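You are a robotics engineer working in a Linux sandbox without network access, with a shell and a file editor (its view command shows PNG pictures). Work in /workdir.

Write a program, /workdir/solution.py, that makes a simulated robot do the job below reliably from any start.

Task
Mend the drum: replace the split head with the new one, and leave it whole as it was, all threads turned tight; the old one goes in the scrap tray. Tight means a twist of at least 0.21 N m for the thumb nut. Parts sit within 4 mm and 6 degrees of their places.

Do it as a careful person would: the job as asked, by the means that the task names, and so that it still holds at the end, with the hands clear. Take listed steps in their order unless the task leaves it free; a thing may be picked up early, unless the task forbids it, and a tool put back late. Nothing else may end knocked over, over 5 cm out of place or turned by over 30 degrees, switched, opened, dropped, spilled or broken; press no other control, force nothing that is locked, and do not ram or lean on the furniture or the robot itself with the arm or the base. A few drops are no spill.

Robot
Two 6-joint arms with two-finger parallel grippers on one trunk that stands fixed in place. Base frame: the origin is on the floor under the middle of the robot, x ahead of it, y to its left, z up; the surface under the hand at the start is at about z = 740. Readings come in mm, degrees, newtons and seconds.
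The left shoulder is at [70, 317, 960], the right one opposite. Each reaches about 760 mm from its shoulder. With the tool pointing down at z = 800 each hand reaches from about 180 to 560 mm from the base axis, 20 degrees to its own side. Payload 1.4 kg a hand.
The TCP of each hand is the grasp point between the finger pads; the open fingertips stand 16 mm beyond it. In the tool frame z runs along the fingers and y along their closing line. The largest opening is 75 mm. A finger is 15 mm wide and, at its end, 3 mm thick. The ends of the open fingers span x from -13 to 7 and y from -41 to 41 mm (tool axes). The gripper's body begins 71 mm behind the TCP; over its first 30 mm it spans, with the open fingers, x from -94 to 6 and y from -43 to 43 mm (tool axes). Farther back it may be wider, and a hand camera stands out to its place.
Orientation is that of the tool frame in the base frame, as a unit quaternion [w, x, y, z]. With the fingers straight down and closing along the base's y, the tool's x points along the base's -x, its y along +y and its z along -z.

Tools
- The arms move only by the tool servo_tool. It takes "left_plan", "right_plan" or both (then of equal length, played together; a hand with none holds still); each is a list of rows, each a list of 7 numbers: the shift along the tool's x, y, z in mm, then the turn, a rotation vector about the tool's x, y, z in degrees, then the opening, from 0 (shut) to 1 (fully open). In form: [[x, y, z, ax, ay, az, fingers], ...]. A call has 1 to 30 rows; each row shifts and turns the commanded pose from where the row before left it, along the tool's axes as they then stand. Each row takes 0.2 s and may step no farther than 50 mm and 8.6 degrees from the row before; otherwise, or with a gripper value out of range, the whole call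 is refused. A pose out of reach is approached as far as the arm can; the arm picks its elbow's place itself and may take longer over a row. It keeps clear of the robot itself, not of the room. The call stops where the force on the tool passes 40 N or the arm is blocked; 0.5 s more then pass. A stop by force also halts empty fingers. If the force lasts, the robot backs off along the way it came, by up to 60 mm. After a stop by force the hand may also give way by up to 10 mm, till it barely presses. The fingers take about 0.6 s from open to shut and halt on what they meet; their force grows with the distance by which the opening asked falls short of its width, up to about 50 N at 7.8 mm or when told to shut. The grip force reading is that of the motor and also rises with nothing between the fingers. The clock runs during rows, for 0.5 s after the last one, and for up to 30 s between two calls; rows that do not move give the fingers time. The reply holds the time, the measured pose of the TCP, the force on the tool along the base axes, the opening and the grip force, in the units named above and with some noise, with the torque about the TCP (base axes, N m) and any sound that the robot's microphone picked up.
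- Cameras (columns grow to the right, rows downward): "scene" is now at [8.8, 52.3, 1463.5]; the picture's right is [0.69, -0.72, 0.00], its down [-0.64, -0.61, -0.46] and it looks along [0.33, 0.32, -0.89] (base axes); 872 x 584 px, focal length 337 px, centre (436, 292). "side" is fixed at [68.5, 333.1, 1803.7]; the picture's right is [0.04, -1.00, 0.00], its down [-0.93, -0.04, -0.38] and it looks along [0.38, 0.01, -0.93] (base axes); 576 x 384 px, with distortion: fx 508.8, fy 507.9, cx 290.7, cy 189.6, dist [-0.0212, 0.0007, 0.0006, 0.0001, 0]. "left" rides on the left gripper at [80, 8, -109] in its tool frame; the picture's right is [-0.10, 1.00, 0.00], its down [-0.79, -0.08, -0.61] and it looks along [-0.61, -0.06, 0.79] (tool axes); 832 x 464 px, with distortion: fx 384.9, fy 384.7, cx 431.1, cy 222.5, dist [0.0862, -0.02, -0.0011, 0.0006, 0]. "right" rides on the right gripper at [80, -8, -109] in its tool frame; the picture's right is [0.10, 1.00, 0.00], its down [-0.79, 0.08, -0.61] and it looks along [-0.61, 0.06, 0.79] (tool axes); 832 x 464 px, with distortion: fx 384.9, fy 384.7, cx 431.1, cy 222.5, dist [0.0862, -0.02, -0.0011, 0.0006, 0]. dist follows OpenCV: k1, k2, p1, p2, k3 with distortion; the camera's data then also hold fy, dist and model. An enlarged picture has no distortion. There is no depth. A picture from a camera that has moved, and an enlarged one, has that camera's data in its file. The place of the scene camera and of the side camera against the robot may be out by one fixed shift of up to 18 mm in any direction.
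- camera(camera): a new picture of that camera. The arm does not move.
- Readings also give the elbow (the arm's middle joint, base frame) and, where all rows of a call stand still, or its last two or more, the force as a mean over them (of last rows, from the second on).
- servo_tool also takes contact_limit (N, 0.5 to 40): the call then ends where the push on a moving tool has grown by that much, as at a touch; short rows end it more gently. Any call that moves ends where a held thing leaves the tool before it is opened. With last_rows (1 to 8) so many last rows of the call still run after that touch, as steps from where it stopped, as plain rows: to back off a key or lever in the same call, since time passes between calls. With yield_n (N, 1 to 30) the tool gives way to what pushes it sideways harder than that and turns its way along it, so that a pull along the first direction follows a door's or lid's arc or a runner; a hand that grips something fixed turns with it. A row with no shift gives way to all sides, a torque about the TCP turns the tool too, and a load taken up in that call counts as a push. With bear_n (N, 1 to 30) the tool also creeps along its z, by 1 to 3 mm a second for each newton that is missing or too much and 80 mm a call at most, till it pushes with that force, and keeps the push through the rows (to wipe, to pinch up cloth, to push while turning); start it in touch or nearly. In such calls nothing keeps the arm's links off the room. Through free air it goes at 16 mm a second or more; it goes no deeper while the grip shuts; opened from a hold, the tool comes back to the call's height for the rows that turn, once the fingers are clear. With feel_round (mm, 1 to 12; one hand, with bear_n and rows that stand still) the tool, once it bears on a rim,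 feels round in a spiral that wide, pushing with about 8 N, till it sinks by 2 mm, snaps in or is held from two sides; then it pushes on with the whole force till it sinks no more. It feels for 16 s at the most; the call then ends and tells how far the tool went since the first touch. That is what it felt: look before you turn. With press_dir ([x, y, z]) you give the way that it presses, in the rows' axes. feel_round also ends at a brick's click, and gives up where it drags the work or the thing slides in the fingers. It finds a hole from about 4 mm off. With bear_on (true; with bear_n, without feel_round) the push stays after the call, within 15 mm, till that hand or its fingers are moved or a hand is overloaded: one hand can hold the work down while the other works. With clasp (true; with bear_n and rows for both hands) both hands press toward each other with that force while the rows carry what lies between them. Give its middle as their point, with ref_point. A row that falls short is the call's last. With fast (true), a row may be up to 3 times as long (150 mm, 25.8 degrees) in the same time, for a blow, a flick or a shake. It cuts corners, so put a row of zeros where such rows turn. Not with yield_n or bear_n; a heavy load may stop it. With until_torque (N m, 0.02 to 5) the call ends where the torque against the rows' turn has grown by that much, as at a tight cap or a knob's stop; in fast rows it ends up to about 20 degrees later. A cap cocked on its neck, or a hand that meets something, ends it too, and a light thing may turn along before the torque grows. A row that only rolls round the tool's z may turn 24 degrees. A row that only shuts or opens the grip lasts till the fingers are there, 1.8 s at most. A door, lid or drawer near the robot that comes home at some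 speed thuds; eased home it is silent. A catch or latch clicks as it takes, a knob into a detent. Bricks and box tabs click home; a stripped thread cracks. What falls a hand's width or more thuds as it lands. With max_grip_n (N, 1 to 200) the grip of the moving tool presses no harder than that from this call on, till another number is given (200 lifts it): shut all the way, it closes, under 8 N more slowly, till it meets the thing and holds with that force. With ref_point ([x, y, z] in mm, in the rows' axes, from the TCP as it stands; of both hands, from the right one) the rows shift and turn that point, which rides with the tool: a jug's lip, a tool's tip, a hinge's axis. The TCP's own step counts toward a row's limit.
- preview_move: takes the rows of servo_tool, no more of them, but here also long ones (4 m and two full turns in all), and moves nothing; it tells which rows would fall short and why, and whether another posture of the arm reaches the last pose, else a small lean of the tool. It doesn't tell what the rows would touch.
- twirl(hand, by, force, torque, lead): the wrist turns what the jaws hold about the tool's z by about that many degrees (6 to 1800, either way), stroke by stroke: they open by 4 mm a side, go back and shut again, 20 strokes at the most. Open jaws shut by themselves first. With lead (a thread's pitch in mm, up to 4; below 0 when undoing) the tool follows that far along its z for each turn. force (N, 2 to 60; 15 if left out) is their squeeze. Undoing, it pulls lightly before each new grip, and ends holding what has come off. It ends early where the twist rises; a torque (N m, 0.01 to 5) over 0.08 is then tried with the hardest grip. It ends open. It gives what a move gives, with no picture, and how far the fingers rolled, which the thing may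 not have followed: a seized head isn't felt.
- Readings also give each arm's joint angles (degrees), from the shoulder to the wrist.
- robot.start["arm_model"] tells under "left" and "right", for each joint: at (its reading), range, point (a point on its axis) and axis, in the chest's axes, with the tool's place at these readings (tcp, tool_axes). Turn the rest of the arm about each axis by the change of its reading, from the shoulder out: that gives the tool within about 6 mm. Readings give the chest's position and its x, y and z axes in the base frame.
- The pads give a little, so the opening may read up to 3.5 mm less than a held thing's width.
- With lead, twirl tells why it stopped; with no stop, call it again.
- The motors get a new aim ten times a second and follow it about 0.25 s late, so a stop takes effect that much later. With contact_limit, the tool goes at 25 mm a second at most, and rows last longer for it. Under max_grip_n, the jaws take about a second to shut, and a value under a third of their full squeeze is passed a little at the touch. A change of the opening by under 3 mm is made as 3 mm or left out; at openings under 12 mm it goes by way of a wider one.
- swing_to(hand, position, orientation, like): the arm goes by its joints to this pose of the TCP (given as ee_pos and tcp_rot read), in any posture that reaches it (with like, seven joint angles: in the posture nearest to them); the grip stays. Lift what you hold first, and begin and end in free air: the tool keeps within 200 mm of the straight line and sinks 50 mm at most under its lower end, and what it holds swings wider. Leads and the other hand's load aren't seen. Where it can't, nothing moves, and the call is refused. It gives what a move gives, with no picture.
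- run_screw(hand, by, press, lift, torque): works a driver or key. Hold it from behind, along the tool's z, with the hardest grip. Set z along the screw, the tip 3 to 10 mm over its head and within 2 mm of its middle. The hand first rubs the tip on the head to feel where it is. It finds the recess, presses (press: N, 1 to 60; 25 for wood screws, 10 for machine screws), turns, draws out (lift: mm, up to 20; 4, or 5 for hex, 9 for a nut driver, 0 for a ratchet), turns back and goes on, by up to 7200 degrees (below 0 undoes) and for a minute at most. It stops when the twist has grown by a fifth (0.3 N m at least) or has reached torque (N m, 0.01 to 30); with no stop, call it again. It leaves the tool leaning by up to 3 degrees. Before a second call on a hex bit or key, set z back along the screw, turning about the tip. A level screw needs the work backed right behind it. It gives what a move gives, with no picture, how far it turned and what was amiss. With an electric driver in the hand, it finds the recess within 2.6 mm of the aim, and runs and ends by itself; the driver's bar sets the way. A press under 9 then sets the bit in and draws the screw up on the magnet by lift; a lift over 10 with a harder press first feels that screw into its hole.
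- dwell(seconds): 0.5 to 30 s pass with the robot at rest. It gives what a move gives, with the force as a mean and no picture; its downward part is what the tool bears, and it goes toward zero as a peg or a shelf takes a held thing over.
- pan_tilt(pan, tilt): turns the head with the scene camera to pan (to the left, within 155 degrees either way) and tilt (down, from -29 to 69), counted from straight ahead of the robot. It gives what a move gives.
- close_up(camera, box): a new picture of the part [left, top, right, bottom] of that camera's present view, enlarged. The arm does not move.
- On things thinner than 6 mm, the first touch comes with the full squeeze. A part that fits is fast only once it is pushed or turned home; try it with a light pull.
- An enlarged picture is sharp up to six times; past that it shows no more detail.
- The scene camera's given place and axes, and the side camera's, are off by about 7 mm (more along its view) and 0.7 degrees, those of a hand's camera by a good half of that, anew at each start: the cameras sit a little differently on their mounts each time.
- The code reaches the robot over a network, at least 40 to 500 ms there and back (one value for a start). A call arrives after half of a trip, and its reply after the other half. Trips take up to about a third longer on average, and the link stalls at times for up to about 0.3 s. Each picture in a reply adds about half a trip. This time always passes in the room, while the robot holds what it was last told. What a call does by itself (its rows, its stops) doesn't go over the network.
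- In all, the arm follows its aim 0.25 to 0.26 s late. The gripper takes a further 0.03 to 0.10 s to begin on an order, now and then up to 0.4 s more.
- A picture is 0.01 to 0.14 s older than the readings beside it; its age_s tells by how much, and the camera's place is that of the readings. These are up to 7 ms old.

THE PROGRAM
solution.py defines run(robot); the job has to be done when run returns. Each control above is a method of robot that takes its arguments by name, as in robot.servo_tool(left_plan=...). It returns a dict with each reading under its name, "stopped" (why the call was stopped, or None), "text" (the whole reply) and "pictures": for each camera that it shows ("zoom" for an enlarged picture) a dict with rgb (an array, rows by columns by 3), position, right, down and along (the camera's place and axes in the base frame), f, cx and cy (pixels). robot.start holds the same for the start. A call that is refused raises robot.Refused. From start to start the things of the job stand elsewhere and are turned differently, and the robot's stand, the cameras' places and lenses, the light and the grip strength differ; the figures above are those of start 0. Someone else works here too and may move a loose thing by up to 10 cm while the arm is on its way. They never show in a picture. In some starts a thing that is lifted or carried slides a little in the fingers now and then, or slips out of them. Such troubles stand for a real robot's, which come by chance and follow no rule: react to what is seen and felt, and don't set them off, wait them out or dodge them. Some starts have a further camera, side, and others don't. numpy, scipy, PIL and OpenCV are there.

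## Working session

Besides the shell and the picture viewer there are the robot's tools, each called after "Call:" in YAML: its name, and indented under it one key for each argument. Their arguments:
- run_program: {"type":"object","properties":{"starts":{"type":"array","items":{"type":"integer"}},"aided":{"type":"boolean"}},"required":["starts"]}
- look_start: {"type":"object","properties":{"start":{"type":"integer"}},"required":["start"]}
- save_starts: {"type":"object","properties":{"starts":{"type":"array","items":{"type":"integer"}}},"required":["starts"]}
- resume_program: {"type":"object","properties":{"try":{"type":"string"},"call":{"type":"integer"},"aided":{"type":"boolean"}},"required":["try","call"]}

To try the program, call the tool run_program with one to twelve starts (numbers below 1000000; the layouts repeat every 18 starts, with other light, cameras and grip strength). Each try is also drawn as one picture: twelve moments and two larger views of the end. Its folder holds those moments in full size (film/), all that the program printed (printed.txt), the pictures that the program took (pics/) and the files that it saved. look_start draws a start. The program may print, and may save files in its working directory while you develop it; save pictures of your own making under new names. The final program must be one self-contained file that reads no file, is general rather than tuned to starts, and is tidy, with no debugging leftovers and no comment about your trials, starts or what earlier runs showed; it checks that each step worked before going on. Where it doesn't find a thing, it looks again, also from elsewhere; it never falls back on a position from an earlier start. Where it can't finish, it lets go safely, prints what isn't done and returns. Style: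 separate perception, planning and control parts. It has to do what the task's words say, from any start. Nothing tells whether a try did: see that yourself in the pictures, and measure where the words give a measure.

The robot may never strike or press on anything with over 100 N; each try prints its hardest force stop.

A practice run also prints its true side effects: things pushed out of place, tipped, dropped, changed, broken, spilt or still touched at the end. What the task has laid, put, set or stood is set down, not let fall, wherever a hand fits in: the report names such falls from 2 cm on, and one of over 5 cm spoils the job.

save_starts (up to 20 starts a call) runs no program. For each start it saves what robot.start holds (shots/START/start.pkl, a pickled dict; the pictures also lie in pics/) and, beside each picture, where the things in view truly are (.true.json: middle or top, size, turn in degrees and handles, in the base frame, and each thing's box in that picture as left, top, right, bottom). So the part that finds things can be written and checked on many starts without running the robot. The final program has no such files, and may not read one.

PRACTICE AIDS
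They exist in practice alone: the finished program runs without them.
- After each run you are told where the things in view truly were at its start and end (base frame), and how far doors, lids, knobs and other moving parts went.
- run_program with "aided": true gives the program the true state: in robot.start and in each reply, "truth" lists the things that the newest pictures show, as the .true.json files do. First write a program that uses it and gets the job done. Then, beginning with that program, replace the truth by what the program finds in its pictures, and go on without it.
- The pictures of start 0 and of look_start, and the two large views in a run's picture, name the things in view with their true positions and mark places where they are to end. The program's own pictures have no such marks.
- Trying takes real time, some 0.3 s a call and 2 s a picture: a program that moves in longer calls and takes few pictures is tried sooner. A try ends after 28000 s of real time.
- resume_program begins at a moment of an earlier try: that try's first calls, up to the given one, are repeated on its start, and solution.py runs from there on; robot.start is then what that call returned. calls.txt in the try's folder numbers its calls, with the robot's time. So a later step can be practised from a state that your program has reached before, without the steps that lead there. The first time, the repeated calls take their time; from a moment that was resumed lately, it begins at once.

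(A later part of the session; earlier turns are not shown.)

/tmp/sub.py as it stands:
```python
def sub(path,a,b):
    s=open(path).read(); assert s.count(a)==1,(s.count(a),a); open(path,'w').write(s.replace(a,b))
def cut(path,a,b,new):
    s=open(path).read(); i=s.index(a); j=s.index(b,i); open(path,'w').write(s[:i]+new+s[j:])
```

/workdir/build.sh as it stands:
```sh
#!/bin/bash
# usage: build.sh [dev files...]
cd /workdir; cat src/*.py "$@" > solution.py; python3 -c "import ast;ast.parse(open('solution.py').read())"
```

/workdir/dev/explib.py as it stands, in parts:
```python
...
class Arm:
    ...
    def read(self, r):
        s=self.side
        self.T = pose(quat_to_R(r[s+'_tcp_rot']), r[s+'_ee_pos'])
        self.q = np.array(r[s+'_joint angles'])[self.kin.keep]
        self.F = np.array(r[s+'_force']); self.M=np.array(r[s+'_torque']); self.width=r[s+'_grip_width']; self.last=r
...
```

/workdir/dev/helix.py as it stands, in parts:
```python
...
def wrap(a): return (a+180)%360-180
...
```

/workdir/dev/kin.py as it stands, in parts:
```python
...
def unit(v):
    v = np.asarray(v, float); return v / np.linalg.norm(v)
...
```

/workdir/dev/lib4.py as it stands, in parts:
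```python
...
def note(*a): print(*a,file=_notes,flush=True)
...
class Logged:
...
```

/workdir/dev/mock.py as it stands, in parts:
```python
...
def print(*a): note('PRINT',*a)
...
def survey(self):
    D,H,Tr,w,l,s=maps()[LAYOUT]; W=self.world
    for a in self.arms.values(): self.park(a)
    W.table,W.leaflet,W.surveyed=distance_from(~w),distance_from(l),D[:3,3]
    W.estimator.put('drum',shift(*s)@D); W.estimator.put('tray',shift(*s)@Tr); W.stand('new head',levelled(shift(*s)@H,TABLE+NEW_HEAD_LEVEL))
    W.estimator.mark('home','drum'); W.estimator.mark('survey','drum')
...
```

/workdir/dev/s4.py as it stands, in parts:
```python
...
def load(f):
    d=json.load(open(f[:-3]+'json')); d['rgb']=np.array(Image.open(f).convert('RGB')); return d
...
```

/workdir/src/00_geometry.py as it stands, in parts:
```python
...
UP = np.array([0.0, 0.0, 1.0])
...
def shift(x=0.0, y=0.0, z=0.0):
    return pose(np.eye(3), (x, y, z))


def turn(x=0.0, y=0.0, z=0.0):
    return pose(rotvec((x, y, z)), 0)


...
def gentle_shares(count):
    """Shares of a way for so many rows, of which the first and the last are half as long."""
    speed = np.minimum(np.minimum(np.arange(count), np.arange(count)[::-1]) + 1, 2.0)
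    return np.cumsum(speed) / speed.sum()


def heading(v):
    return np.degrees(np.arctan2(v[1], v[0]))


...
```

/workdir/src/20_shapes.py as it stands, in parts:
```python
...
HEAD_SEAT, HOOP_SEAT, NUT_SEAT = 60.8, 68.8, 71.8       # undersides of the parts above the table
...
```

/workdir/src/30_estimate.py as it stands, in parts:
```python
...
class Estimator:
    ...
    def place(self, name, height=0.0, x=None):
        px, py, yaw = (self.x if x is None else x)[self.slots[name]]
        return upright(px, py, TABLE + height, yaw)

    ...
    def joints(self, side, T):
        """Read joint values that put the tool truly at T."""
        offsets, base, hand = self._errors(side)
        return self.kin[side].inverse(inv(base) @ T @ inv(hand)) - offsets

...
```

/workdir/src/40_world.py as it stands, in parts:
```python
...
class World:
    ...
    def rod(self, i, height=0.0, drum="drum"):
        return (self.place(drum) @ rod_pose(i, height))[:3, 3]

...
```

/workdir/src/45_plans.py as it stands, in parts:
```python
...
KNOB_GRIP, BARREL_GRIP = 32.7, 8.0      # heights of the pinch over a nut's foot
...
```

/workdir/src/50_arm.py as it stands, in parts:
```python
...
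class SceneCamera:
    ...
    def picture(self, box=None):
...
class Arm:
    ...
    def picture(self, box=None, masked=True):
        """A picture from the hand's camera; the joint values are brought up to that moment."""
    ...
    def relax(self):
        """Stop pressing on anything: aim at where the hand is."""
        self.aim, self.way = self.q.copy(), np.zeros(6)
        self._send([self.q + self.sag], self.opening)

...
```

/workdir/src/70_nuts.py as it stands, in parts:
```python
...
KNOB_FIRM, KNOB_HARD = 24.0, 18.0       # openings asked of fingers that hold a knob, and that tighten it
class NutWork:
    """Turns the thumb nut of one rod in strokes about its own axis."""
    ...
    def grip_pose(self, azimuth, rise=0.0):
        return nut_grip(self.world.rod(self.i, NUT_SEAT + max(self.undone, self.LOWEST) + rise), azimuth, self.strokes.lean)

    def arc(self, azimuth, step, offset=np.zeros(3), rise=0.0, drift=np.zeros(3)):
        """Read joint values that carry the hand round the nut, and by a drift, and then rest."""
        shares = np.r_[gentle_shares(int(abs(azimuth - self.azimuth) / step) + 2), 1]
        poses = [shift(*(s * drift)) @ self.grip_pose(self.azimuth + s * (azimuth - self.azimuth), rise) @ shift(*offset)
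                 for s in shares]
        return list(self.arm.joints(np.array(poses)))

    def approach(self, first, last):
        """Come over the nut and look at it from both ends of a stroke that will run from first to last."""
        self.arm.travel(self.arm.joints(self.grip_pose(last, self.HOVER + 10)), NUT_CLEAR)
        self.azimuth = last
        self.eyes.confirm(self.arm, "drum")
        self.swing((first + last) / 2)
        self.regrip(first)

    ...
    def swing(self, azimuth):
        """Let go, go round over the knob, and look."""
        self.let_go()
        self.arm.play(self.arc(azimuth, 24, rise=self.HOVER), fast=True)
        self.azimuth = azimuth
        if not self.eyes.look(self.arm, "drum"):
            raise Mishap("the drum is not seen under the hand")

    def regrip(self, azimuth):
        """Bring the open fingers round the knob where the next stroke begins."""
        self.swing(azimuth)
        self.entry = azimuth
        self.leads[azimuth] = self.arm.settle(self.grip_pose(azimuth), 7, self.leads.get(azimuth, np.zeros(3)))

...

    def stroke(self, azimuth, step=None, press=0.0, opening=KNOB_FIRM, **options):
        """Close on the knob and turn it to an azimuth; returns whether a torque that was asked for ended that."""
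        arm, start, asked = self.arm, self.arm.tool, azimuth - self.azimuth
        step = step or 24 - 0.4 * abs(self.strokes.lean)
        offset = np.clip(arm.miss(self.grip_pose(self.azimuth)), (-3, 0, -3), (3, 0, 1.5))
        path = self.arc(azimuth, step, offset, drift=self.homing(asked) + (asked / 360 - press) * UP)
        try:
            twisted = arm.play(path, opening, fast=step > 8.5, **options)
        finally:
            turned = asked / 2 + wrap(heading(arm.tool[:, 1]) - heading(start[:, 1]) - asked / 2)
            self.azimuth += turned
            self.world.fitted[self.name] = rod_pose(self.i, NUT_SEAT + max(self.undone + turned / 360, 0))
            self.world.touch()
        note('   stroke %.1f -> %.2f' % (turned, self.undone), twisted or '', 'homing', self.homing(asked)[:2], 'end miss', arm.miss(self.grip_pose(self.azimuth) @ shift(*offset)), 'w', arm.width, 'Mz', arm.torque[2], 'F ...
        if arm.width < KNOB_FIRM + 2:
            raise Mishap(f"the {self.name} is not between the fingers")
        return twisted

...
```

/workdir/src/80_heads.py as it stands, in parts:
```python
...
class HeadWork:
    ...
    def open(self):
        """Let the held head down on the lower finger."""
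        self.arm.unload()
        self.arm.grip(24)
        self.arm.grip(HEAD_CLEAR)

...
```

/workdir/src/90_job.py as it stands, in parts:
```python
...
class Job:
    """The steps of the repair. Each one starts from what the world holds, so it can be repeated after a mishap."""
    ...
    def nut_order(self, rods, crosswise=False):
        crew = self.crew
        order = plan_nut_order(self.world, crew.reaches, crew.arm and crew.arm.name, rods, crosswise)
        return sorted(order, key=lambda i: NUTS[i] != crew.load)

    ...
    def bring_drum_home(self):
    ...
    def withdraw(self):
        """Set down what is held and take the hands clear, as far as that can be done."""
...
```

```bash
cd /workdir && python3 - <<'E'
exec(open('/tmp/sub.py').read())
p='src/70_nuts.py'
sub(p,'''    def arc(self, azimuth, step, offset=np.zeros(3), rise=0.0, drift=np.zeros(3)):
        """Read joint values that carry the hand round the nut, and by a drift, and then rest."""
        shares = np.r_[gentle_shares(int(abs(azimuth - self.azimuth) / step) + 2), 1]
        poses = [shift(*(s * drift)) @ self.grip_pose(self.azimuth + s * (azimuth - self.azimuth), rise) @ shift(*offset)
                 for s in shares]
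        return list(self.arm.joints(np.array(poses)))
''','''    def tipping(self, degrees):
        """The motion that tips the knob about its middle toward the drum's axis."""
        knob = self.world.rod(self.i, NUT_SEAT + KNOB_GRIP)
        axis = unit(np.cross(UP, self.world.place("drum")[:3, 3] - knob))
        return shift(*knob) @ turn(*(degrees * axis)) @ shift(*-knob)

    def arc(self, azimuth, step, offset=np.zeros(3), rise=0.0, drift=np.zeros(3), tip=0.0):
        """Read joint values that carry the hand round the nut, and by a drift, and then rest."""
        shares = np.r_[gentle_shares(int(abs(azimuth - self.azimuth) / step) + 2), 1]
        poses = [shift(*(s * drift)) @ self.grip_pose(self.azimuth + s * (azimuth - self.azimuth), rise) for s in shares]
        return list(self.arm.joints(self.tipping(tip) @ np.array(poses) @ shift(*offset)))
''')
sub(p,'def stroke(self, azimuth, step=None, press=0.0, opening=KNOB_FIRM, **options):','def stroke(self, azimuth, step=None, press=0.0, tip=0.0, opening=KNOB_FIRM, **options):')
sub(p,'(asked / 360 - press) * UP)','(asked / 360 - press) * UP, tip=tip)')
E
cat > dev/x_tip.py <<'E'

def dr(work):
    work.arm.picture(); t=Logged.truth; t=t['things'] if isinstance(t,dict) else t
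    d=[x for x in t if x['name']=='small drum shell'] or [x for x in t if x['name']=='drum hoop']
    return d[0]['yaw'],d[0]['tilt']
def main(robot):
    job=Job(robot); crew=job.crew; crew.survey(); k=0
    for i in job.nut_order(range(4)):
        for share in (0,0.4,0.75):
            w=NutWork(crew,i); S=w.strokes; w.approach(S.hi-share*S.span,S.lo)
            for tip in ((0,2,4),(2,4,0),(4,0,2))[k%3]:
                w.regrip(S.hi-share*S.span); d0,_=dr(w); out=[]
                for _ in range(3):
                    w.stroke(w.azimuth-6,step=4,press=0.5,tip=tip,opening=KNOB_HARD); m=w.arm.torque[2]; d,t=dr(w); out.append('%.2f/%d/%d'%(m,wrap(d-d0),t))
                    if abs(wrap(d-d0))>3: break
                w.arm.relax()
                rad=wrap(w.azimuth-heading(crew.world.rod(i)-crew.world.place('drum')[:3,3]),180)
                note('TIP',i,S.lean,'%.0f'%rad,tip,*out)
            k+=1; w.swing(w.azimuth)
            job.bring_drum_home()
    job.withdraw()
E
bash build.sh dev/lib4.py dev/x_tip.py
```

```text
(no output)
```

Call:
run_program:
  starts: [216,58,3,8]
  aided: true

```text
start 216: the program crashed; ended at 128 s after 92 calls; force stops 0; side effects: none; picture: runs/032_start216/film.png
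truly, at the start (base frame, mm): new head middle [545.0, 660.0, 779.0], turned -63.0 degrees; drum hoop middle [390.0, 350.0, 821.0], turned -90.0 degrees; thumb nut middle [460.0, 280.0, 831.0], turned -90.0 degrees; thumb nut middle [460.0, 420.0, 831.0], turned -90.0 degrees; thumb nut middle [320.0, 420.0, 831.0], turned -90.0 degrees; thumb nut middle [320.0, 280.0, 831.0], turned -90.0 degrees; split head middle [390.0, 350.0, 809.0], turned -90.0 degrees; scrap tray top [451.0, 56.0, 744.0], turned -92.0 degrees; scrap tray middle [451.0, 56.0, 755.0], turned -92.0 degrees; small drum shell middle [390.0, 350.0, 783.0], turned -90.0 degrees
truly, at the end (base frame, mm): new head middle [545.0, 660.0, 779.0], turned -63.0 degrees; drum hoop middle [394.0, 338.0, 821.0], turned -99.0 degrees; thumb nut middle [452.0, 258.0, 831.0], turned -99.0 degrees; thumb nut middle [474.0, 396.0, 831.0], turned -99.0 degrees; thumb nut middle [336.0, 418.0, 831.0], turned -99.0 degrees; thumb nut middle [314.0, 280.0, 831.0], turned -99.0 degrees; split head middle [394.0, 338.0, 809.0], turned -99.0 degrees; scrap tray top [451.0, 56.0, 744.0], turned -92.0 degrees; small drum shell middle [394.0, 338.0, 783.0], turned -99.0 degrees; leaflet middle [759.0, 233.0, 873.0], turned -92.0 degrees; scrap tray middle [451.0, 56.0, 755.0], turned -92.0 degrees
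Traceback (most recent call last):
  File "solution.py", line 3284, in run
    try: main(robot)
         ~~~~^^^^^^^
  File "solution.py", line 3298, in main
    w=NutWork(crew,i); S=w.strokes; w.approach(S.hi-share*S.span,S.lo)
                                    ~~~~~~~~~~^^^^^^^^^^^^^^^^^^^^^^^^
  File "solution.py", line 2477, in approach
    self.eyes.confirm(self.arm, "drum")
    ~~~~~~~~~~~~~~~~~^^^^^^^^^^^^^^^^^^
  File "solution.py", line 2180, in confirm
    raise Mishap(f"the {name} has moved")
<run_path>.Mishap: the drum has moved

start 58: the program ran to its end; ended at 909 s after 744 calls; force stops 0; side effects: none; picture: runs/032_start58/film.png
truly, at the start (base frame, mm): new head middle [641.0, 64.0, 779.0], turned -154.0 degrees; drum hoop middle [382.0, -28.0, 821.0], turned -135.0 degrees; thumb nut middle [382.0, -127.0, 831.0], turned -135.0 degrees; thumb nut middle [481.0, -28.0, 831.0], turned -135.0 degrees; thumb nut middle [382.0, 71.0, 831.0], turned -135.0 degrees; thumb nut middle [283.0, -28.0, 831.0], turned -135.0 degrees; split head middle [382.0, -28.0, 809.0], turned -135.0 degrees; scrap tray top [262.0, -305.0, 744.0], turned -161.0 degrees; small drum shell middle [382.0, -28.0, 783.0], turned -135.0 degrees; scrap tray middle [262.0, -305.0, 755.0], turned -161.0 degrees
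truly, at the end (base frame, mm): new head middle [641.0, 64.0, 779.0], turned -154.0 degrees; drum hoop middle [390.0, -26.0, 821.0], turned -142.0 degrees; thumb nut middle [377.0, -125.0, 831.0], turned -142.0 degrees; thumb nut middle [488.0, -39.0, 831.0], turned -142.0 degrees; thumb nut middle [403.0, 72.0, 831.0], turned -142.0 degrees; thumb nut middle [292.0, -14.0, 831.0], turned -142.0 degrees; split head middle [389.0, -27.0, 809.0], turned -143.0 degrees; scrap tray top [262.0, -305.0, 744.0], turned -161.0 degrees; scrap tray middle [262.0, -305.0, 755.0], turned -161.0 degrees

start 3: the program ran to its end; ended at 895 s after 732 calls; force stops 0; side effects: none; picture: runs/032_start3/film.png
truly, at the start (base frame, mm): new head middle [689.0, 92.0, 779.0], turned -117.0 degrees; drum hoop middle [417.0, 7.0, 821.0], turned -135.0 degrees; thumb nut middle [417.0, -92.0, 831.0], turned -135.0 degrees; thumb nut middle [516.0, 7.0, 831.0], turned -135.0 degrees; thumb nut middle [417.0, 106.0, 831.0], turned -135.0 degrees; thumb nut middle [318.0, 7.0, 831.0], turned -135.0 degrees; split head middle [417.0, 7.0, 809.0], turned -135.0 degrees; scrap tray top [243.0, -276.0, 744.0], turned -144.0 degrees; small drum shell middle [417.0, 7.0, 783.0], turned -135.0 degrees; scrap tray middle [243.0, -276.0, 755.0], turned -144.0 degrees; head rest middle [689.0, 92.0, 762.0], turned -117.0 degrees
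truly, at the end (base frame, mm): new head middle [689.0, 92.0, 779.0], turned -117.0 degrees; drum hoop middle [407.0, 27.0, 821.0], turned -140.0 degrees; thumb nut middle [398.0, -71.0, 831.0], turned -140.0 degrees; thumb nut middle [506.0, 18.0, 831.0], turned -140.0 degrees; thumb nut middle [417.0, 126.0, 831.0], turned -140.0 degrees; thumb nut middle [309.0, 37.0, 831.0], turned -140.0 degrees; split head middle [408.0, 26.0, 809.0], turned -139.0 degrees; scrap tray top [243.0, -276.0, 744.0], turned -144.0 degrees; scrap tray middle [243.0, -276.0, 755.0], turned -144.0 degrees

start 8: the program ran to its end; ended at 937 s after 704 calls; force stops 0; side effects: none; picture: runs/032_start8/film.png
truly, at the start (base frame, mm): new head middle [646.0, 101.0, 779.0], turned -155.0 degrees; drum hoop middle [417.0, 7.0, 821.0], turned -135.0 degrees; thumb nut middle [417.0, -92.0, 831.0], turned -135.0 degrees; thumb nut middle [516.0, 7.0, 831.0], turned -135.0 degrees; thumb nut middle [417.0, 106.0, 831.0], turned -135.0 degrees; thumb nut middle [318.0, 7.0, 831.0], turned -135.0 degrees; split head middle [417.0, 7.0, 809.0], turned -135.0 degrees; scrap tray top [273.0, -304.0, 744.0], turned -126.0 degrees; small drum shell middle [417.0, 7.0, 783.0], turned -135.0 degrees; scrap tray middle [273.0, -304.0, 755.0], turned -126.0 degrees
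truly, at the end (base frame, mm): new head middle [646.0, 101.0, 779.0], turned -155.0 degrees; drum hoop middle [412.0, 25.0, 821.0], turned -145.0 degrees; thumb nut middle [393.0, -72.0, 831.0], turned -146.0 degrees; thumb nut middle [509.0, 6.0, 831.0], turned -146.0 degrees; thumb nut middle [432.0, 122.0, 831.0], turned -146.0 degrees; thumb nut middle [315.0, 45.0, 831.0], turned -146.0 degrees; split head middle [412.0, 26.0, 809.0], turned -145.0 degrees; scrap tray top [273.0, -304.0, 744.0], turned -126.0 degrees; scrap tray middle [273.0, -304.0, 755.0], turned -126.0 degrees
```

```bash
cd /workdir && for r in runs/032_*; do echo $r; grep "^TIP" $r/notes.txt | awk '{printf "%s%s",(NR%3==1? "n"$2" lean"$3" rad"$4": ":""), "["$5"] "$6" "$7" "$8" "; if(NR%3==0)print ""}'; grep -c SLIDE $r/notes.txt; done
```

```text
runs/032_start216
n0 lean8 rad67: [0] 0.44/0/0 0.60/0/0 0.68/0/0 [2] 0.60/-2/0 0.69/-4/0  [4] 0.58/-2/2 0.62/-5/2  
0
runs/032_start3
n0 lean36 rad17: [0] 0.54/-5/0   [2] 0.47/0/0 0.83/-3/0 0.78/-7/0 [4] 0.78/-7/1   
n0 lean36 rad36: [2] 0.54/0/0 0.51/0/0 0.77/-2/0 [4] 0.56/-1/0 0.50/-1/0 0.54/-1/0 [0] 0.65/0/0 0.51/0/0 0.46/0/0 
n0 lean36 rad0: [4] 0.59/-1/0 0.48/-1/0 0.56/-1/0 [0] 0.47/-5/0   [2] 0.64/-3/0 0.59/-7/0  
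n1 lean0 rad-19: [0] 0.55/0/0 0.47/0/0 0.55/0/0 [2] 0.48/-1/0 0.46/-1/0 0.45/-1/0 [4] 0.45/-2/0 0.47/-2/0 0.49/-2/0 
n1 lean0 rad86: [2] 0.55/0/0 0.70/0/0 0.71/0/0 [4] 0.47/-1/0 0.64/-1/0 0.67/-1/0 [0] 0.58/-1/0 0.64/-1/0 0.63/-1/0 
n1 lean0 rad13: [4] 0.59/0/0 0.63/0/0 0.68/0/0 [0] 0.63/0/0 0.68/0/0 0.73/0/0 [2] 0.54/0/0 0.60/-1/0 0.73/-1/0 
n2 lean0 rad60: [0] 0.63/0/0 0.57/0/0 0.57/0/0 [2] 0.49/-2/0 0.63/-2/0 0.62/-2/0 [4] 0.43/-3/0 0.57/-5/0  
n2 lean0 rad-30: [2] 0.64/0/0 0.58/-1/0 0.58/-1/0 [4] 0.61/-1/0 0.67/-2/0 0.60/-3/0 [0] 0.58/0/0 0.70/-1/0 0.67/-1/0 
n2 lean0 rad82: [4] 0.36/-2/0 0.58/-3/0 0.70/-3/0 [0] 0.54/0/0 0.64/0/0 0.73/-1/0 [2] 0.47/-1/0 0.59/-1/0 0.67/-1/0 
n3 lean0 rad45: [0] 0.69/0/0 0.67/0/0 0.68/-1/0 [2] 0.61/0/0 0.62/0/0 0.55/0/0 [4] 0.44/-2/0 0.62/-3/0 0.65/-3/0 
n3 lean0 rad-35: [2] 0.52/0/0 0.49/-1/0 0.52/-1/0 [4] 0.53/0/0 0.51/-1/0 0.50/-1/0 [0] 0.45/-3/0 0.44/-7/0  
n3 lean0 rad64: [4] 0.40/-1/0 0.66/-1/0 0.53/-2/0 [0] 0.51/0/0 0.56/0/0 0.70/0/0 [2] 0.53/0/0 0.59/0/0 0.67/0/0 
5
runs/032_start58
n0 lean36 rad-90: [0] 0.37/0/0 0.50/0/0 0.41/0/0 [2] 0.53/-1/0 0.37/-1/0 0.88/-3/0 [4] 0.47/-1/0 0.47/-1/0 0.41/-1/0 
n0 lean36 rad38: [2] 0.61/0/0 0.51/0/0 0.50/0/0 [4] 0.56/0/0 0.51/0/0 0.47/0/0 [0] 0.71/0/0 0.58/0/0 0.49/-1/0 
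n0 lean30 rad-3: [4] 0.54/0/0 0.55/-4/0  [0] 0.57/-3/0 0.63/-7/1  [2] 0.62/0/0 0.55/0/0 0.53/0/0 
n3 lean0 rad53: [0] 0.51/0/0 0.45/0/0 0.58/0/0 [2] 0.45/0/0 0.45/0/0 0.56/0/0 [4] 0.45/0/0 0.52/0/0 0.55/0/0 
n3 lean0 rad-26: [2] 0.72/0/0 0.70/0/0 0.62/-1/0 [4] 0.63/0/0 0.67/-1/0 0.66/-1/0 [0] 0.64/0/0 0.67/0/0 0.69/0/0 
n3 lean0 rad68: [4] 0.41/-1/0 0.47/-2/0 0.59/-2/0 [0] 0.49/0/0 0.54/0/0 0.54/0/0 [2] 0.45/-1/0 0.44/-1/0 0.49/-1/0 
n1 lean0 rad-12: [0] 0.57/-1/0 0.60/-1/0 0.53/-1/0 [2] 0.56/-1/0 0.62/-2/0 0.50/-2/0 [4] 0.51/-1/0 0.63/-2/0 0.61/-2/0 
n1 lean0 rad79: [2] 0.63/0/0 0.64/-1/0 0.63/-1/0 [4] 0.38/-2/0 0.41/-4/0  [0] 0.55/0/0 0.65/0/0 0.60/-2/0 
n1 lean0 rad13: [4] 0.49/-1/0 0.65/-1/0 0.67/-1/0 [0] 0.59/0/0 0.64/0/0 0.65/0/0 [2] 0.47/-1/0 0.65/-1/0 0.73/-1/0 
n2 lean0 rad52: [0] 0.45/0/0 0.42/0/0 0.58/0/0 [2] 0.43/-1/0 0.50/-1/0 0.53/-1/0 [4] 0.43/-1/0 0.50/-1/0 0.54/-1/0 
n2 lean0 rad-24: [2] 0.66/-1/0 0.71/-1/0 0.67/-2/0 [4] 0.61/0/0 0.61/-1/0 0.64/-2/0 [0] 0.52/0/0 0.62/0/0 0.73/0/0 
n2 lean0 rad77: [4] 0.47/-1/0 0.58/-1/0 0.52/-1/0 [0] 0.61/-1/0 0.54/-3/0 0.61/-5/0 [2] 0.47/-1/0 0.61/-1/0 0.66/-2/0 
5
runs/032_start8
n0 lean36 rad68: [0] 0.38/0/0 0.52/0/0 0.62/0/0 [2] 0.41/0/0 0.81/-1/0 0.65/-2/0 [4] 0.46/-1/0 0.44/-1/0 0.66/-1/0 
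n0 lean36 rad-28: [2] 0.72/-1/0 0.66/-1/0 0.46/-2/0 [4] 0.87/-2/0 0.84/-4/0  [0] 0.75/-4/0   
n0 lean36 rad-59: [4] 0.51/0/0 0.76/-2/0 0.58/-5/0 [0] 0.45/0/0 0.48/0/0 0.39/-6/0 [2] 0.60/-4/0   
n3 lean0 rad43: [0] 0.64/0/0 0.62/0/0 0.56/0/0 [2] 0.52/0/0 0.56/0/0 0.48/0/0 [4] 0.55/-1/0 0.59/-1/0 0.52/-1/0 
n3 lean0 rad-39: [2] 0.41/-1/0 0.50/-1/0 0.63/-1/0 [4] 0.43/0/0 0.46/0/0 0.56/0/0 [0] 0.39/0/0 0.50/0/0 0.66/0/0 
n3 lean0 rad68: [4] 0.50/0/0 0.56/0/0 0.65/-1/0 [0] 0.47/0/0 0.53/0/0 0.61/0/0 [2] 0.46/0/0 0.51/0/0 0.58/0/0 
n1 lean0 rad-16: [0] 0.59/0/0 0.47/0/0 0.46/0/0 [2] 0.50/-1/0 0.48/-1/0 0.39/-1/0 [4] 0.37/-2/0 0.74/-3/0 0.73/-4/0 
n1 lean0 rad88: [2] 0.39/0/0 0.49/0/0 0.56/0/0 [4] 0.43/0/0 0.46/0/0 0.64/-1/0 [0] 0.35/0/0 0.45/0/0 0.60/0/0 
n1 lean0 rad14: [4] 0.38/0/0 0.51/0/0 0.57/0/0 [0] 0.73/0/0 0.74/-1/0 0.55/-1/0 [2] 0.39/0/0 0.46/0/0 0.63/0/0 
n2 lean0 rad66: [0] 0.53/0/0 0.63/-1/0 0.69/-1/0 [2] 0.48/0/0 0.61/0/0 0.67/-1/0 [4] 0.43/-1/0 0.54/-3/0 0.62/-3/0 
n2 lean0 rad-31: [2] 0.55/0/0 0.58/-1/0 0.57/-1/0 [4] 0.59/0/0 0.52/0/0 0.46/0/0 [0] 0.62/-1/0 0.60/-1/0 0.60/-1/0 
n2 lean0 rad80: [4] 0.43/-2/0 0.48/-4/0  [0] 0.58/0/0 0.63/0/0 0.66/0/0 [2] 0.58/-1/0 0.63/-1/0 0.68/-1/0 
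2
```

```bash
cd /workdir && grep -v "^  *File\|^    " runs/032_start216/notes.txt | tail -32 | cut -c1-170; grep -n "def confirm" -A26 src/60_eyes.py
```

```text
   stroke -2.6 -> 0.00  homing [-0.  0.] end miss [ 7.36 -1.18 -0.81] w 28.0 Mz 0.69 F [ 3.8 -0.7  0.2]
TIP 0 8 71 2 0.60/-2/0 0.69/-4/0
 look drum l 0.4 # 74 sup 0.25 n 470 sur 3 d [-3.  -3.6 -0.1 -1.3] est [406.1 345.6] 44.5 true [392, 345, 783] -94 0
 look drum l 6 # 74 sup 0.41 n 466 sur 3 d [-3.1 -3.9  0.2 -3.7] est [406.1 345.6] 44.5 true [392, 345, 783] -94 0
  core l 0 # 74 sup 0.46 n 192 sur 1 d [ 0.3 -0.6 -0.  -0. ]
   settle miss [-0.48  0.78  1.55] lead [ 0.17 -0.03  0.65]
   stroke -3.2 -> 0.00  homing [-0.13  0.18] end miss [ 4.68  3.35 -5.01] w 28.2 Mz 0.58 F [8.5 0.7 2.7]
   stroke -3.0 -> 0.00  homing [-0.13  0.18] end miss [ 8.63  2.78 -2.76] w 28.2 Mz 0.62 F [ 0.8 -2.3  1.2]
TIP 0 8 74 4 0.58/-2/2 0.62/-5/2
 look drum l 0.4 # 84 sup 0.29 n 463 sur 3 d [-2.2 -3.4  0.1 -2. ] est [408. 341.] 40.8 true [394, 338, 783] -99 0
 look drum l 6 # 84 sup 0.41 n 464 sur 3 d [-2.2 -3.7  0.3 -5.2] est [408. 341.] 40.8 true [394, 338, 783] -99 0
  core l 0 # 84 sup 0.44 n 185 sur 1 d [ 0.1 -0.9 -0.1  0.1]
   route 0 32.0
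   travel l miss [ 0.31  0.26 -0.2   0.22 -0.22  0.24] fr [0.28 0.59 0.56 0.42 0.41 0.43] sag [-0.01  0.02 -0.07 -0.01  0.01 -0.03]
 look drum s 0.4 # 87 sup 0.62 n 1174 sur 61 d [-36.3  -6.6   7.9  -0.6] est [409.9 336.4] 35.8 true [394, 338, 783] -99 0
 look drum s 6 # 87 sup 0.62 n 1174 sur 58 d [-36.3  -6.6   7.9  -0.6] est [409.9 336.4] 35.8 true [394, 338, 783] -99 0
 look drum s 40 # 87 sup 0.62 n 1174 sur 50 d [-36.4  -6.6   7.9  -0.6] est [409.9 336.4] 35.8 true [394, 338, 783] -99 0
 look drum s 0.4 # 88 sup 0.65 n 1174 sur 46 d [-35.3  -6.6   6.7  -0.6] est [409.9 336.4] 35.8 true [394, 338, 783] -99 0
 look drum s 6 # 88 sup 0.65 n 1173 sur 44 d [-35.3  -6.6   6.7  -0.6] est [409.9 336.4] 35.8 true [394, 338, 783] -99 0
 look drum s 40 # 88 sup 0.65 n 1174 sur 36 d [-35.3  -6.6   6.7  -0.6] est [409.9 336.4] 35.8 true [394, 338, 783] -99 0
 look drum s 10 # 89 sup 0.62 n 1174 sur 26 d [-1.2 -0.   5.4 -0. ] est [386.5 313.2] 35.4 true [394, 338, 783] -99 0
  core s 0 # 89 sup 0.75 n 465 sur 20 d [ 0.1 -0.1  3.3 -0. ]
astray [0. 0.] -1.2940068807309456e-15
NUT 0 left 0 -95 115 t 111.6
   route 0 32.0
   travel l miss [ 0.13  0.01 -0.    0.2  -0.05 -0.19] fr [0.26 0.59 0.56 0.39 0.4  0.41] sag [ 0.01  0.02 -0.07  0.01  0.01 -0.05]
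 look drum l 0.4 # 92 sup 0.46 n 911 sur 11 d [30.3  2.2  0.7 -0. ] est [386.6 314. ] 35.4 true [394, 338, 783] -99 0
  core l 0 # 92 sup 0.57 n 381 sur 1 d [ 0.6  0.   0.2 -0.2]
Traceback (most recent call last):
<run_path>.Mishap: the drum has moved

END t 127.5 real 149 cpu 29 {'swing_to': (13, 14), 'servo_tool': (39, 68), 'pan_tilt': (6, 7), 'camera': (28, 22), 'close_up': (6, 8)}
126:    def confirm(self, arm, name):
127-        """Measure a thing that the hand has come to; it must still be about where it was."""
128-        before = inv(arm.tool) @ self.world.pose(name)
129-        if not (self.look(arm, name) or self.look(self.scene, name)):
130-            if name in AS_FOUND:
131-                self.world.lose(name, self.world.pose(name))
132-            raise Mishap(f"the {name} is not seen where it was")
133-        if flat_distance((arm.tool @ before)[:3, 3], self.world.pose(name)[:3, 3]) > 20:
134-            raise Mishap(f"the {name} has moved")
135-
136-    def check_load(self, arm, pic=None):
137-        """Measure how the held part sits between the fingers; it must still be there."""
138-        shape, (sigma, pivot) = SHAPES[arm.load], self.SLIP[SHAPES[arm.load]]
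139-        if not arm.gripping:
140-            raise Mishap(f"the {arm.load} is not between the fingers")
141-        if pic is None:
142-            pic = self.view(arm, middle_of(NUT, arm.tool @ arm.load_pose), 52) if shape is NUT else self.view(arm)
143-        centred = Group([(shape, shift(*-pivot) @ arm.load_pose)])
144-        fit = locate_held(pic, centred, inv(arm.mount) @ shift(*pivot), sigma)
145-        held(self, arm, pic, centred, fit, pivot)  #DBG
146-        if fit.holds(0.33):
147-            arm.hold(arm.load, arm.mount @ fit.T @ shift(*-pivot) @ arm.load_pose)
148-
149-    def sight(self, arm):
150-        """Measure the held part against the drum in one picture from the scene camera; returns whether it could."""
151-        pic = self.view(self.scene, self.world.place("drum", 75)[:3, 3], 135)
152-        self.look(self.scene, "drum", pic, self.DOUBTS[:2])
```

```bash
cd /workdir && grep "look drum\|errors\|fingers\|NUT\|#.*pan" runs/032_start216/notes.txt | cut -c1-150 | head -30; grep pan_tilt runs/032_start216/calls.txt; python3 - <<'E'
import pickle,numpy as np
L=pickle.load(open('/workdir/runs/032_start216/log.pkl','rb'))
for i,(n,kw,r) in enumerate(L):
    if n=='pan_tilt': print(i,kw,r['head pan, tilt'])
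    if kw.get('camera')=='scene' and i>15:
        p=list(r['pictures'].values())[0]; print(i,n,np.round(p['position'],1),np.round(p['along'],3),r.get('head pan, tilt'))
E
sed -n 1,125p src/60_eyes.py
```

```text
 look drum s 0.4 # 20 sup 0.63 n 1181 sur 49 d [-15.6   3.5   7.9  -0.2] est [394.3 330.1] 44.5 true [390, 350, 783] -90 0
 look drum s 6 # 20 sup 0.63 n 1181 sur 49 d [-15.6   3.5   7.9  -0.2] est [394.3 330.1] 44.5 true [390, 350, 783] -90 0
 look drum s 40 # 20 sup 0.63 n 1181 sur 49 d [-15.6   3.5   7.9  -0.2] est [394.3 330.1] 44.5 true [390, 350, 783] -90 0
fingers 0.8616367159616695 [-3.78 -2.85  0.73  0.48  0.14  0.03]
 look drum l 0.4 # 24 sup 0.53 n 943 sur 4 d [  0.8  40.7 -12.5   1.4] est [394.3 330.1] 44.5 true [390, 350, 783] -90 0
 look drum l 0.4 # 27 sup 0.55 n 988 sur 1 d [ 4.5  0.2  2.6 -0.2] est [399.2 345.1] 44.6 true [390, 350, 783] -90 0
 look drum l 0.4 # 30 sup 0.45 n 851 sur 2 d [-1.7 -1.   2.2  0.2] est [403.  344.1] 44.5 true [390, 350, 783] -90 0
 look drum l 0.4 # 33 sup 0.52 n 903 sur 1 d [ 0.2  0.8  0.6 -0. ] est [405.3 345.3] 44.2 true [390, 350, 783] -90 0
 look drum l 0.4 # 36 sup 0.53 n 1026 sur 2 d [ 0.2  1.9 -0.4  0. ] est [405.  345.1] 44.3 true [390, 350, 783] -90 0
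 look drum l 0.4 # 39 sup 0.46 n 851 sur 1 d [-0.4  0.3  0.4 -0.2] est [404.6 345.8] 44.7 true [390, 350, 783] -90 0
errors [ 0.23 -0.54 -0.1  -4.58 -2.64  0.81 -5.83  0.39  1.82 -0.1   0.37  0.03  0.28  0.06 -2.18 -0.17 -0.63  0.26] drum [404.25 346.08]
NUT 0 left 8 -89 121 t 58.8
 look drum l 0.4 # 42 sup 0.52 n 976 sur 2 d [ 0.6 -0.   0.7  0.5] est [404.2 346.1] 44.5 true [390, 350, 783] -90 0
 look drum l 0.4 # 45 sup 0.67 n 369 sur 1 d [ 1.1  0.2 -0.  -0.2] est [404.9 346.4] 44.9 true [390, 350, 783] -90 0
 look drum l 0.4 # 48 sup 0.44 n 469 sur 2 d [-0.9  1.2 -0.1 -0.1] est [405.1 347. ] 44.8 true [390, 350, 783] -90 0
 look drum l 0.4 # 52 sup 0.42 n 464 sur 3 d [0.2 0.7 0.1 0.3] est [405.2 347.1] 44.8 true [390, 350, 783] -90 0
 look drum l 0.4 # 64 sup 0.43 n 469 sur 2 d [-1.9 -1.  -0.1 -0.2] est [405.6 347.5] 44.8 true [390, 350, 783] -90 0
 look drum l 0.4 # 74 sup 0.25 n 470 sur 3 d [-3.  -3.6 -0.1 -1.3] est [406.1 345.6] 44.5 true [392, 345, 783] -94 0
 look drum l 6 # 74 sup 0.41 n 466 sur 3 d [-3.1 -3.9  0.2 -3.7] est [406.1 345.6] 44.5 true [392, 345, 783] -94 0
 look drum l 0.4 # 84 sup 0.29 n 463 sur 3 d [-2.2 -3.4  0.1 -2. ] est [408. 341.] 40.8 true [394, 338, 783] -99 0
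 look drum l 6 # 84 sup 0.41 n 464 sur 3 d [-2.2 -3.7  0.3 -5.2] est [408. 341.] 40.8 true [394, 338, 783] -99 0
 look drum s 0.4 # 87 sup 0.62 n 1174 sur 61 d [-36.3  -6.6   7.9  -0.6] est [409.9 336.4] 35.8 true [394, 338, 783] -99 0
 look drum s 6 # 87 sup 0.62 n 1174 sur 58 d [-36.3  -6.6   7.9  -0.6] est [409.9 336.4] 35.8 true [394, 338, 783] -99 0
 look drum s 40 # 87 sup 0.62 n 1174 sur 50 d [-36.4  -6.6   7.9  -0.6] est [409.9 336.4] 35.8 true [394, 338, 783] -99 0
 look drum s 0.4 # 88 sup 0.65 n 1174 sur 46 d [-35.3  -6.6   6.7  -0.6] est [409.9 336.4] 35.8 true [394, 338, 783] -99 0
 look drum s 6 # 88 sup 0.65 n 1173 sur 44 d [-35.3  -6.6   6.7  -0.6] est [409.9 336.4] 35.8 true [394, 338, 783] -99 0
 look drum s 40 # 88 sup 0.65 n 1174 sur 36 d [-35.3  -6.6   6.7  -0.6] est [409.9 336.4] 35.8 true [394, 338, 783] -99 0
 look drum s 10 # 89 sup 0.62 n 1174 sur 26 d [-1.2 -0.   5.4 -0. ] est [386.5 313.2] 35.4 true [394, 338, 783] -99 0
NUT 0 left 0 -95 115 t 111.6
 look drum l 0.4 # 92 sup 0.46 n 911 sur 11 d [30.3  2.2  0.7 -0. ] est [386.6 314. ] 35.4 true [394, 338, 783] -99 0
9 15.1 s pan_tilt
11 18.3 s pan_tilt
13 20.4 s pan_tilt
15 22.5 s pan_tilt
17 24.6 s pan_tilt
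19 26.6 s pan_tilt
9 {'pan': 17.7, 'tilt': 60.0} [17.7, 59.9]
11 {'pan': 52.7, 'tilt': 58.0} [52.6, 58.0]
13 {'pan': -17.3, 'tilt': 58.0} [-17.3, 58.0]
15 {'pan': 49.146065433381914, 'tilt': 41.1151390684812} [49.0, 41.1]
16 close_up [  22.2   78.5 1497.5] [ 0.494  0.569 -0.657] None
17 {'pan': 4.611262546952478, 'tilt': 61.228692846796335} [4.5, 61.2]
18 close_up [  31.7    6.2 1465.3] [ 0.481  0.038 -0.876] None
19 {'pan': 39.92959477324517, 'tilt': 55.31432980329677} [39.9, 55.3]
20 close_up [  20.4   55.7 1473.7] [ 0.436  0.365 -0.823] None
87 close_up [  20.4   55.6 1473.7] [ 0.436  0.365 -0.823] None
88 close_up [  20.4   55.7 1473.7] [ 0.436  0.365 -0.823] None
89 close_up [  20.4   55.7 1473.7] [ 0.436  0.365 -0.823] None


# ======================================================================================
# Perception in action: the cameras keep the world up to date
# ======================================================================================

class Eyes:
    """Takes pictures with the scene camera or a hand's camera, the viewer, and measures things in them."""

    DOUBTS = ((0.4, 0.2, 0.2), (6, 5, 0.27), (40, 15, 0.3))     # a thing's move in mm and degrees; support needed
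    ROD_DOUBTS = ((0, 0, 0.3), (2, 5, 0.42), (3, 18, 0.42))     # the same for the drum's turn, which only its rods show
    LOOSE = np.array([1.5, 1.5, 0.3, 0.2, 0.2, 0.7])            # play of the head and the hoop on the shell
    SLIP = {NUT: ((3, 0.8, 3, 2.5, 4, 0.1), PINCH), HOOP: ((3, 0.5, 2, 2, 3, 1.5), PINCH),
            HEAD: ((3, 0.7, 3, 4, 0.1, 2), TIPS)}               # how a held part may shift, and about which point

    def __init__(self, world, scene, arms):
        self.world, self.estimator, self.scene, self.arms = world, world.estimator, scene, arms

    def view(self, viewer, centre=None, radius=0.0):
        """A picture without the robot's own parts, enlarged round a ball if one is given."""
        box = None
        if centre is not None:
            if viewer is self.scene:
                viewer.face(centre)
            box = viewer.lens.box_round(apply(inv(self.estimator.camera(viewer)), centre), radius)
        pic = viewer.picture(box)
        for arm in self.arms if viewer is self.scene else ():
            centres, radii = arm.reach.bulk(arm.q)
            pic.block_balls(apply(inv(self.estimator.camera(viewer)), centres), radii)
        return pic

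    def view_of(self, viewer, name, margin=25.0):
        shape = SHAPES[name]
        if viewer is not self.scene:
            return self.view(viewer)
        return self.view(viewer, middle_of(shape, self.world.pose(name)), shape.radius + margin)

    def _in_the_way(self, viewer, name):
        """(shape, pose in the camera's frame) of what may hide a thing."""
        back, world = inv(self.estimator.camera(viewer)), self.world
        others = [(SHAPES[arm.load], back @ arm.tool @ arm.load_pose) for arm in self.arms if arm.load not in (None, name)]
        return others + [(drum_shape(world.fitted), back @ world.place("drum"))] * (name != "drum")

    def _hide_other_knobs(self, viewer, pic, name):
        world, back = self.world, inv(self.estimator.camera(viewer))
        knobs = [apply(back @ world.pose(other), (NUT_HEIGHT - 7) * UP) for other in NUTS
                 if other != name and (other in world.fitted or other in world.standing)]
        pic.block_balls(knobs, np.full(len(knobs), KNOB_RADIUS + 4))

    def _measure(self, viewer, pic, name, shape, noise, doubts):
        """Fit a level thing, allowing for ever larger moves until it is found well, and take the result in."""
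        estimator, level = self.estimator, self.world.pose(name)[2, 3] - TABLE
        others, before = self._in_the_way(viewer, name), estimator.P
        best, after = None, before
        for mm, degrees, least in doubts:
            estimator.P = before.copy()
            estimator.doubt(name, mm, degrees)
            fit = locate(pic, shape, *estimator.expect(viewer, name, level, noise), others)
            seen(self, viewer, name, pic, shape, fit, others, mm, level, noise)  #DBG
            if fit.holds(least) and fit.found > 12 + mm + 1.5 * degrees and (best is None or fit.merit > 1.15 * best.merit):
                best, after = fit, estimator.P
            if best and best.support > 0.36:
                break
        estimator.P = after
        if best:
            estimator.observe(viewer, name, level, noise, best)
        return best is not None

    def _measure_toppled(self, viewer, pic, name):
        shape, T, camera = SHAPES[name], self.world.pose(name), self.estimator.camera(viewer)
        middle = shift(*middle_of(shape, T))
        centred, others = Group([(shape, inv(middle) @ T)]), self._in_the_way(viewer, name)
        fit = locate(pic, centred, inv(camera) @ middle, np.diag(np.square([6, 6, 3 + shape.radius / 20, 5, 5, 7])), others)
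        T = camera @ fit.T @ inv(middle) @ T
        fallen(name, pic, fit, T, camera, others)  #DBG
        return self._accept(name, fit, T, shape.likely)

    def _accept(self, name, fit, T, least):
        good = fit.holds(least) and fit.count > (50 if name in NUTS else 140) and self.world.vacant(name, middle_of(SHAPES[name], T))
        if good:
            self.world.lay(name, T)
        return good

    def _measure_drum(self, viewer, pic, doubts):
        """First as a whole, then by its rods and nuts alone. A drum that has moved untouched has a new home."""
        world, before = self.world, self.world.astray()
        if not self._measure(viewer, pic, "drum", drum_shape(world.fitted), viewer.NOISE + self.LOOSE, doubts):
            return False
        if flat_distance(before[:3, 3], world.astray()[:3, 3]) > 20:
            pic = self.view_of(viewer, "drum")
            self._measure(viewer, pic, "drum", drum_shape(world.fitted), viewer.NOISE + self.LOOSE, ((10, 15, 0.3),))
        self._measure(viewer, pic, "drum", drum_shape(world.fitted, muted=(HEAD, HOOP)), viewer.NOISE, self.ROD_DOUBTS)
        if not world.touched and flat_distance(before[:3, 3], world.astray()[:3, 3]) > 20:
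            self.estimator.mark("home", "drum")
        world.touched = False
        return True

    def look(self, viewer, name, pic=None, doubts=DOUBTS):
        """Measure where a thing stands; returns whether it was seen. A part that may topple must fit well."""
        pic = pic or self.view_of(viewer, name)
        if name == "drum":
            return self._measure_drum(viewer, pic, doubts)
        if name in NUTS:
            self._hide_other_knobs(viewer, pic, name)
        if self.world.toppled(name):
            return self._measure_toppled(viewer, pic, name)
        if name in AS_FOUND:
            doubts = [(mm, degrees, SHAPES[name].likely) for mm, degrees, _ in doubts[:2]]
        return self._measure(viewer, pic, name, SHAPES[name], viewer.NOISE, doubts)

    def search(self, viewer, name, near, radius):
        """Find a part that may lie in any way within a radius of a point; returns whether it was seen."""
        shape, world, hints = SHAPES[name], self.world, []
        for radius in (radius, 25):
            pic = self.view(viewer, near, max(radius + shape.radius + 15, 75 * (viewer is not self.scene)))
            self._hide_other_knobs(viewer, pic, name)
            camera, others = self.estimator.camera(viewer), self._in_the_way(viewer, name)
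            search = FallenSearch(pic, camera, shape, world.ground, lambda middle: world.vacant(name, middle), others)
            fit, T = search.best(near, radius, hints)
            fallen(name, pic, fit, T, camera, others)  #DBG
            if not fit.holds(0.2):
                break
            near, hints = middle_of(shape, T), [T]
        return self._accept(name, fit, T, shape.sure)
```

```bash
cd /workdir && head -12 runs/032_start216/notes.txt | cut -c1-170; echo; head -12 runs/027_start216/notes.txt | cut -c1-170; sed -n 1,135p src/65_crew.py
```

```text
   route 0 32.0
   travel l miss [ 0.01  0.39 -0.46 -0.02  0.09  0.04] fr [0.25 0.74 0.63 0.45 0.35 0.39] sag [ 0.    0.04 -0.05 -0.    0.    0.  ]
   route 0 32.0
   travel l miss [-0.02 -0.55  0.19 -0.06 -0.37  0.07] fr [0.25 0.74 0.63 0.45 0.35 0.39] sag [-0.    0.04 -0.05 -0.    0.    0.  ]
   route 0 32.0
   travel r miss [ 0.33  0.35 -0.17  0.01 -0.21  0.17] fr [0.25 0.75 0.67 0.45 0.35 0.38] sag [ 0.    0.04 -0.02  0.    0.    0.02]
   route 0 32.0
   travel r miss [ 0.02  0.44 -0.69 -0.2  -0.03 -0.15] fr [0.25 0.75 0.67 0.45 0.35 0.38] sag [ 0.    0.04 -0.02  0.    0.    0.02]
drum 0.5907261042591917 [np.float32(0.5242681), np.float32(0.47157), np.float32(0.41974732)]
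head 0.4929843421960539 [np.float32(1.0), np.float32(0.6829493), np.float32(0.4946661)]
tray 0.6081329785063497 [np.float32(1.0320424)]
 look new head s 0.4 # 16 sup 0.50 n 328 sur 1 d [5.9 7.4 6.4 0.1] est [550.4 636.5] -0.0 true [545, 660, 779] -63 0

CHECKPOINT 0 0 find the parts t 0 real 0
   route 0 32.0
   travel l miss [ 0.17  0.38 -0.46  0.14  0.04 -0.07] fr [0.25 0.74 0.63 0.43 0.35 0.41] sag [ 0.    0.04 -0.05  0.01  0.   -0.01]
   route 0 32.0
   travel l miss [-0.07 -0.62  0.03 -0.27  0.03  0.03] fr [0.24 0.74 0.63 0.43 0.35 0.41] sag [-0.01  0.04 -0.05  0.01  0.   -0.01]
   route 0 32.0
   travel r miss [ 0.34  0.19  0.06 -0.21 -0.12 -0.07] fr [0.25 0.77 0.71 0.48 0.35 0.41] sag [ 0.    0.02  0.01 -0.02  0.   -0.01]
   route 0 32.0
   travel r miss [-0.43  0.05 -0.33 -0.45  0.31 -0.46] fr [0.31 0.77 0.71 0.48 0.35 0.41] sag [-0.04  0.02  0.01 -0.02  0.   -0.01]
drum 0.6018438409723336 [np.float32(0.53078914), np.float32(0.48654413), np.float32(0.41549984)]
head 0.48388984740926616 [np.float32(1.0), np.float32(0.64423966), np.float32(0.64423966)]
tray 0.6307630616863511 [np.float32(1.0309833)]


# ======================================================================================
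# Control: both arms together
# ======================================================================================

class Crew:
    """Both arms and the cameras. One arm works at a time while the other is parked at its side."""

    def __init__(self, robot):
        self.robot, self.world = robot, World()
        self.arms = {side: Arm(robot, side, self.world) for side in ("left", "right")}
        self.scene = SceneCamera(robot)
        self.eyes = Eyes(self.world, self.scene, list(self.arms.values()))
        self.arm, self.calibrated = None, set()

    @property
    def load(self):
        return self.arm and self.arm.load

    @property
    def reaches(self):
        """Of both arms, as they are with empty hands."""
        return [arm.reach.holding() for arm in self.arms.values()]

    @property
    def eye(self):
        """Where the scene camera is when it faces the drum."""
        return apply(turn(z=heading(self.world.place("drum")[:3, 3]) - self.scene.first[0]), self.scene.lens.pose[:3, 3])

    def park(self, arm):
        goal = PARKED * [1 if arm.name == "left" else -1, 1, 1, 1, 1, 1]
        if np.abs(arm.aim - goal).max() > 3:
            if "drum" not in self.world.estimator.slots:
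                arm.travel(np.r_[arm.aim[0], goal[1:]], rest=0)
            arm.travel(goal, rest=0)
        points = np.array([arm.kin.base, *arm.kin.frames(arm.q)[0], arm.tool[:3, 3]])
        balls = np.vstack([np.linspace(a, b, 4) for a, b in zip(points[1:3], points[2:4])] + [points[[0, 4, 5]]])
        for other in self.arms.values():
            if other is not arm:
                other.reach.other_arm = np.column_stack([balls, np.full(len(balls), 65)])

    def take_arm(self, side):
        """Make one arm the working one."""
        self.park(self.arms["right" if side == "left" else "left"])
        self.arm = self.arms[side]
        if side not in self.calibrated:
            self.calibrate(self.arm)
        return self.arm

    def overview(self, pan, tilt):
        """A picture of the table from above; pan counts from the way in which the head first looked."""
        self.scene.turn_to(self.scene.first[0] + pan, tilt)
        pic = self.scene.picture()
        box = glare_box(pic)
        return self.scene.picture(box) if box else pic

    def overviews(self):
        """Pictures of the table from one place after another, with the arms out of the way."""
        for arm in self.arms.values():
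            self.park(arm)
        yield self.overview(0, 60)
        if "side" in self.robot.start["pictures"]:
            yield head_picture(self.robot.camera(camera="side")["pictures"]["side"])
        for pan, tilt in ((25, 52), (-25, 52), (55, 45), (-55, 45)):
            yield self.overview(pan, tilt)

    def survey(self):
        """Find the drum, the new head, the tray, the leaflet and the table's top."""
        world = self.world
        for pic in self.overviews():
            drum = find_drum(pic, pic.pose)
            if drum is None:
                continue
            colours = Colours(pic, pic.pose, drum)
            head, tray = find_new_head(pic, pic.pose, colours, drum), find_tray(pic, pic.pose, colours)
            if head is not None and tray is not None:
                break
        else:
            raise Mishap("the drum, the new head and the tray are not all seen")
        round_things = [(drum, 118, 105), (head, 100, 47)]
        table, leaflet = map_table(pic, pic.pose, colours, round_things)
        bounds = table_outline(table)
        for pan in (35, -35):
            pic = self.overview(pan, 58)
            table |= bounds & map_table(pic, pic.pose, Colours(pic, pic.pose, drum), round_things)[0]
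        world.table, world.leaflet, world.surveyed = distance_from(~table), distance_from(leaflet), drum[:3, 3]
        world.estimator.put("drum", drum, (20, 20, 2))
        world.estimator.put("tray", tray, (20, 20, 2))
        world.stand("new head", levelled(head, TABLE + NEW_HEAD_LEVEL), (20, 20, 2))
        for mark in ("survey", "home"):
            world.estimator.mark(mark, "drum")
        for name in ("new head", "tray", "drum"):
            self.eyes.look(self.scene, name)

    def calibrate(self, arm):
        """Learn where the camera sits against the fingers, and the arm's errors from views round the drum."""
        views, fingers_seen = 0, False
        for turned, lean, distance in ((0, 10, 320), (50, 20, 260), (90, 0, 260), (0, 40, 250), (-50, 20, 260), (-90, 0, 260)):
            q = plan_view(arm.reach, arm.mount, self.world.place("drum", 80)[:3, 3], turned, distance, lean)
            if q is None:
                continue
            arm.travel(q, Arm.FULL_WIDTH)
            if not fingers_seen:
                fit = locate(arm.picture(masked=False), Fingers(arm.width), inv(arm.given_mounts[0]),
                             np.diag(np.square([4, 4, 4, 0.3, 0.3, 0.3])))
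                note('fingers', fit.support, untwist(inv(arm.given_mounts[0]) @ inv(fit.T)))  #DBG
                fingers_seen = fit.holds(0.5)
                arm.mount = inv(fit.T) if fingers_seen else arm.mount
            views += fingers_seen and self.eyes.look(arm, "drum")
        if views < 3:
            raise Mishap(f"the {arm.name} hand's camera does not find the drum")
        self.calibrated.add(arm.name)
        note('errors', self.world.estimator.x[self.world.estimator.slots[arm.name]][:18], 'drum', self.world.place("drum")[:2, 3])  #DBG

    def viewers(self, point, distance=320.0, lean=10.0):
        """Yields the scene camera and then, if the hands are empty, their cameras looking at a point from several sides."""
        if not self.load:
            self.park(self.arm)
        yield self.scene
        for side in sorted(self.calibrated, key=lambda side: side != self.arm.name) if not self.load else ():
            for turned in (0, 60, -60):
                q = plan_view(self.arms[side].reach, self.arms[side].mount, point, turned, distance, lean)
                if q is not None:
                    self.take_arm(side).travel(q, Arm.FULL_WIDTH)
                    yield self.arm

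    def find(self, name):
        """Look for a level thing near its last place and then widely, from one place after another."""
        return any(self.eyes.look(viewer, name, self.eyes.view_of(viewer, name, margin))
                   for viewer in self.viewers(self.world.place(name, 40)[:3, 3])
                   for margin in ((25, 130) if viewer is self.scene else (25,)))

    def fitted_pose(self, name):
        """The pose in the drum's frame of a part on the drum, seen with the hands clear; None if it is not there."""
```

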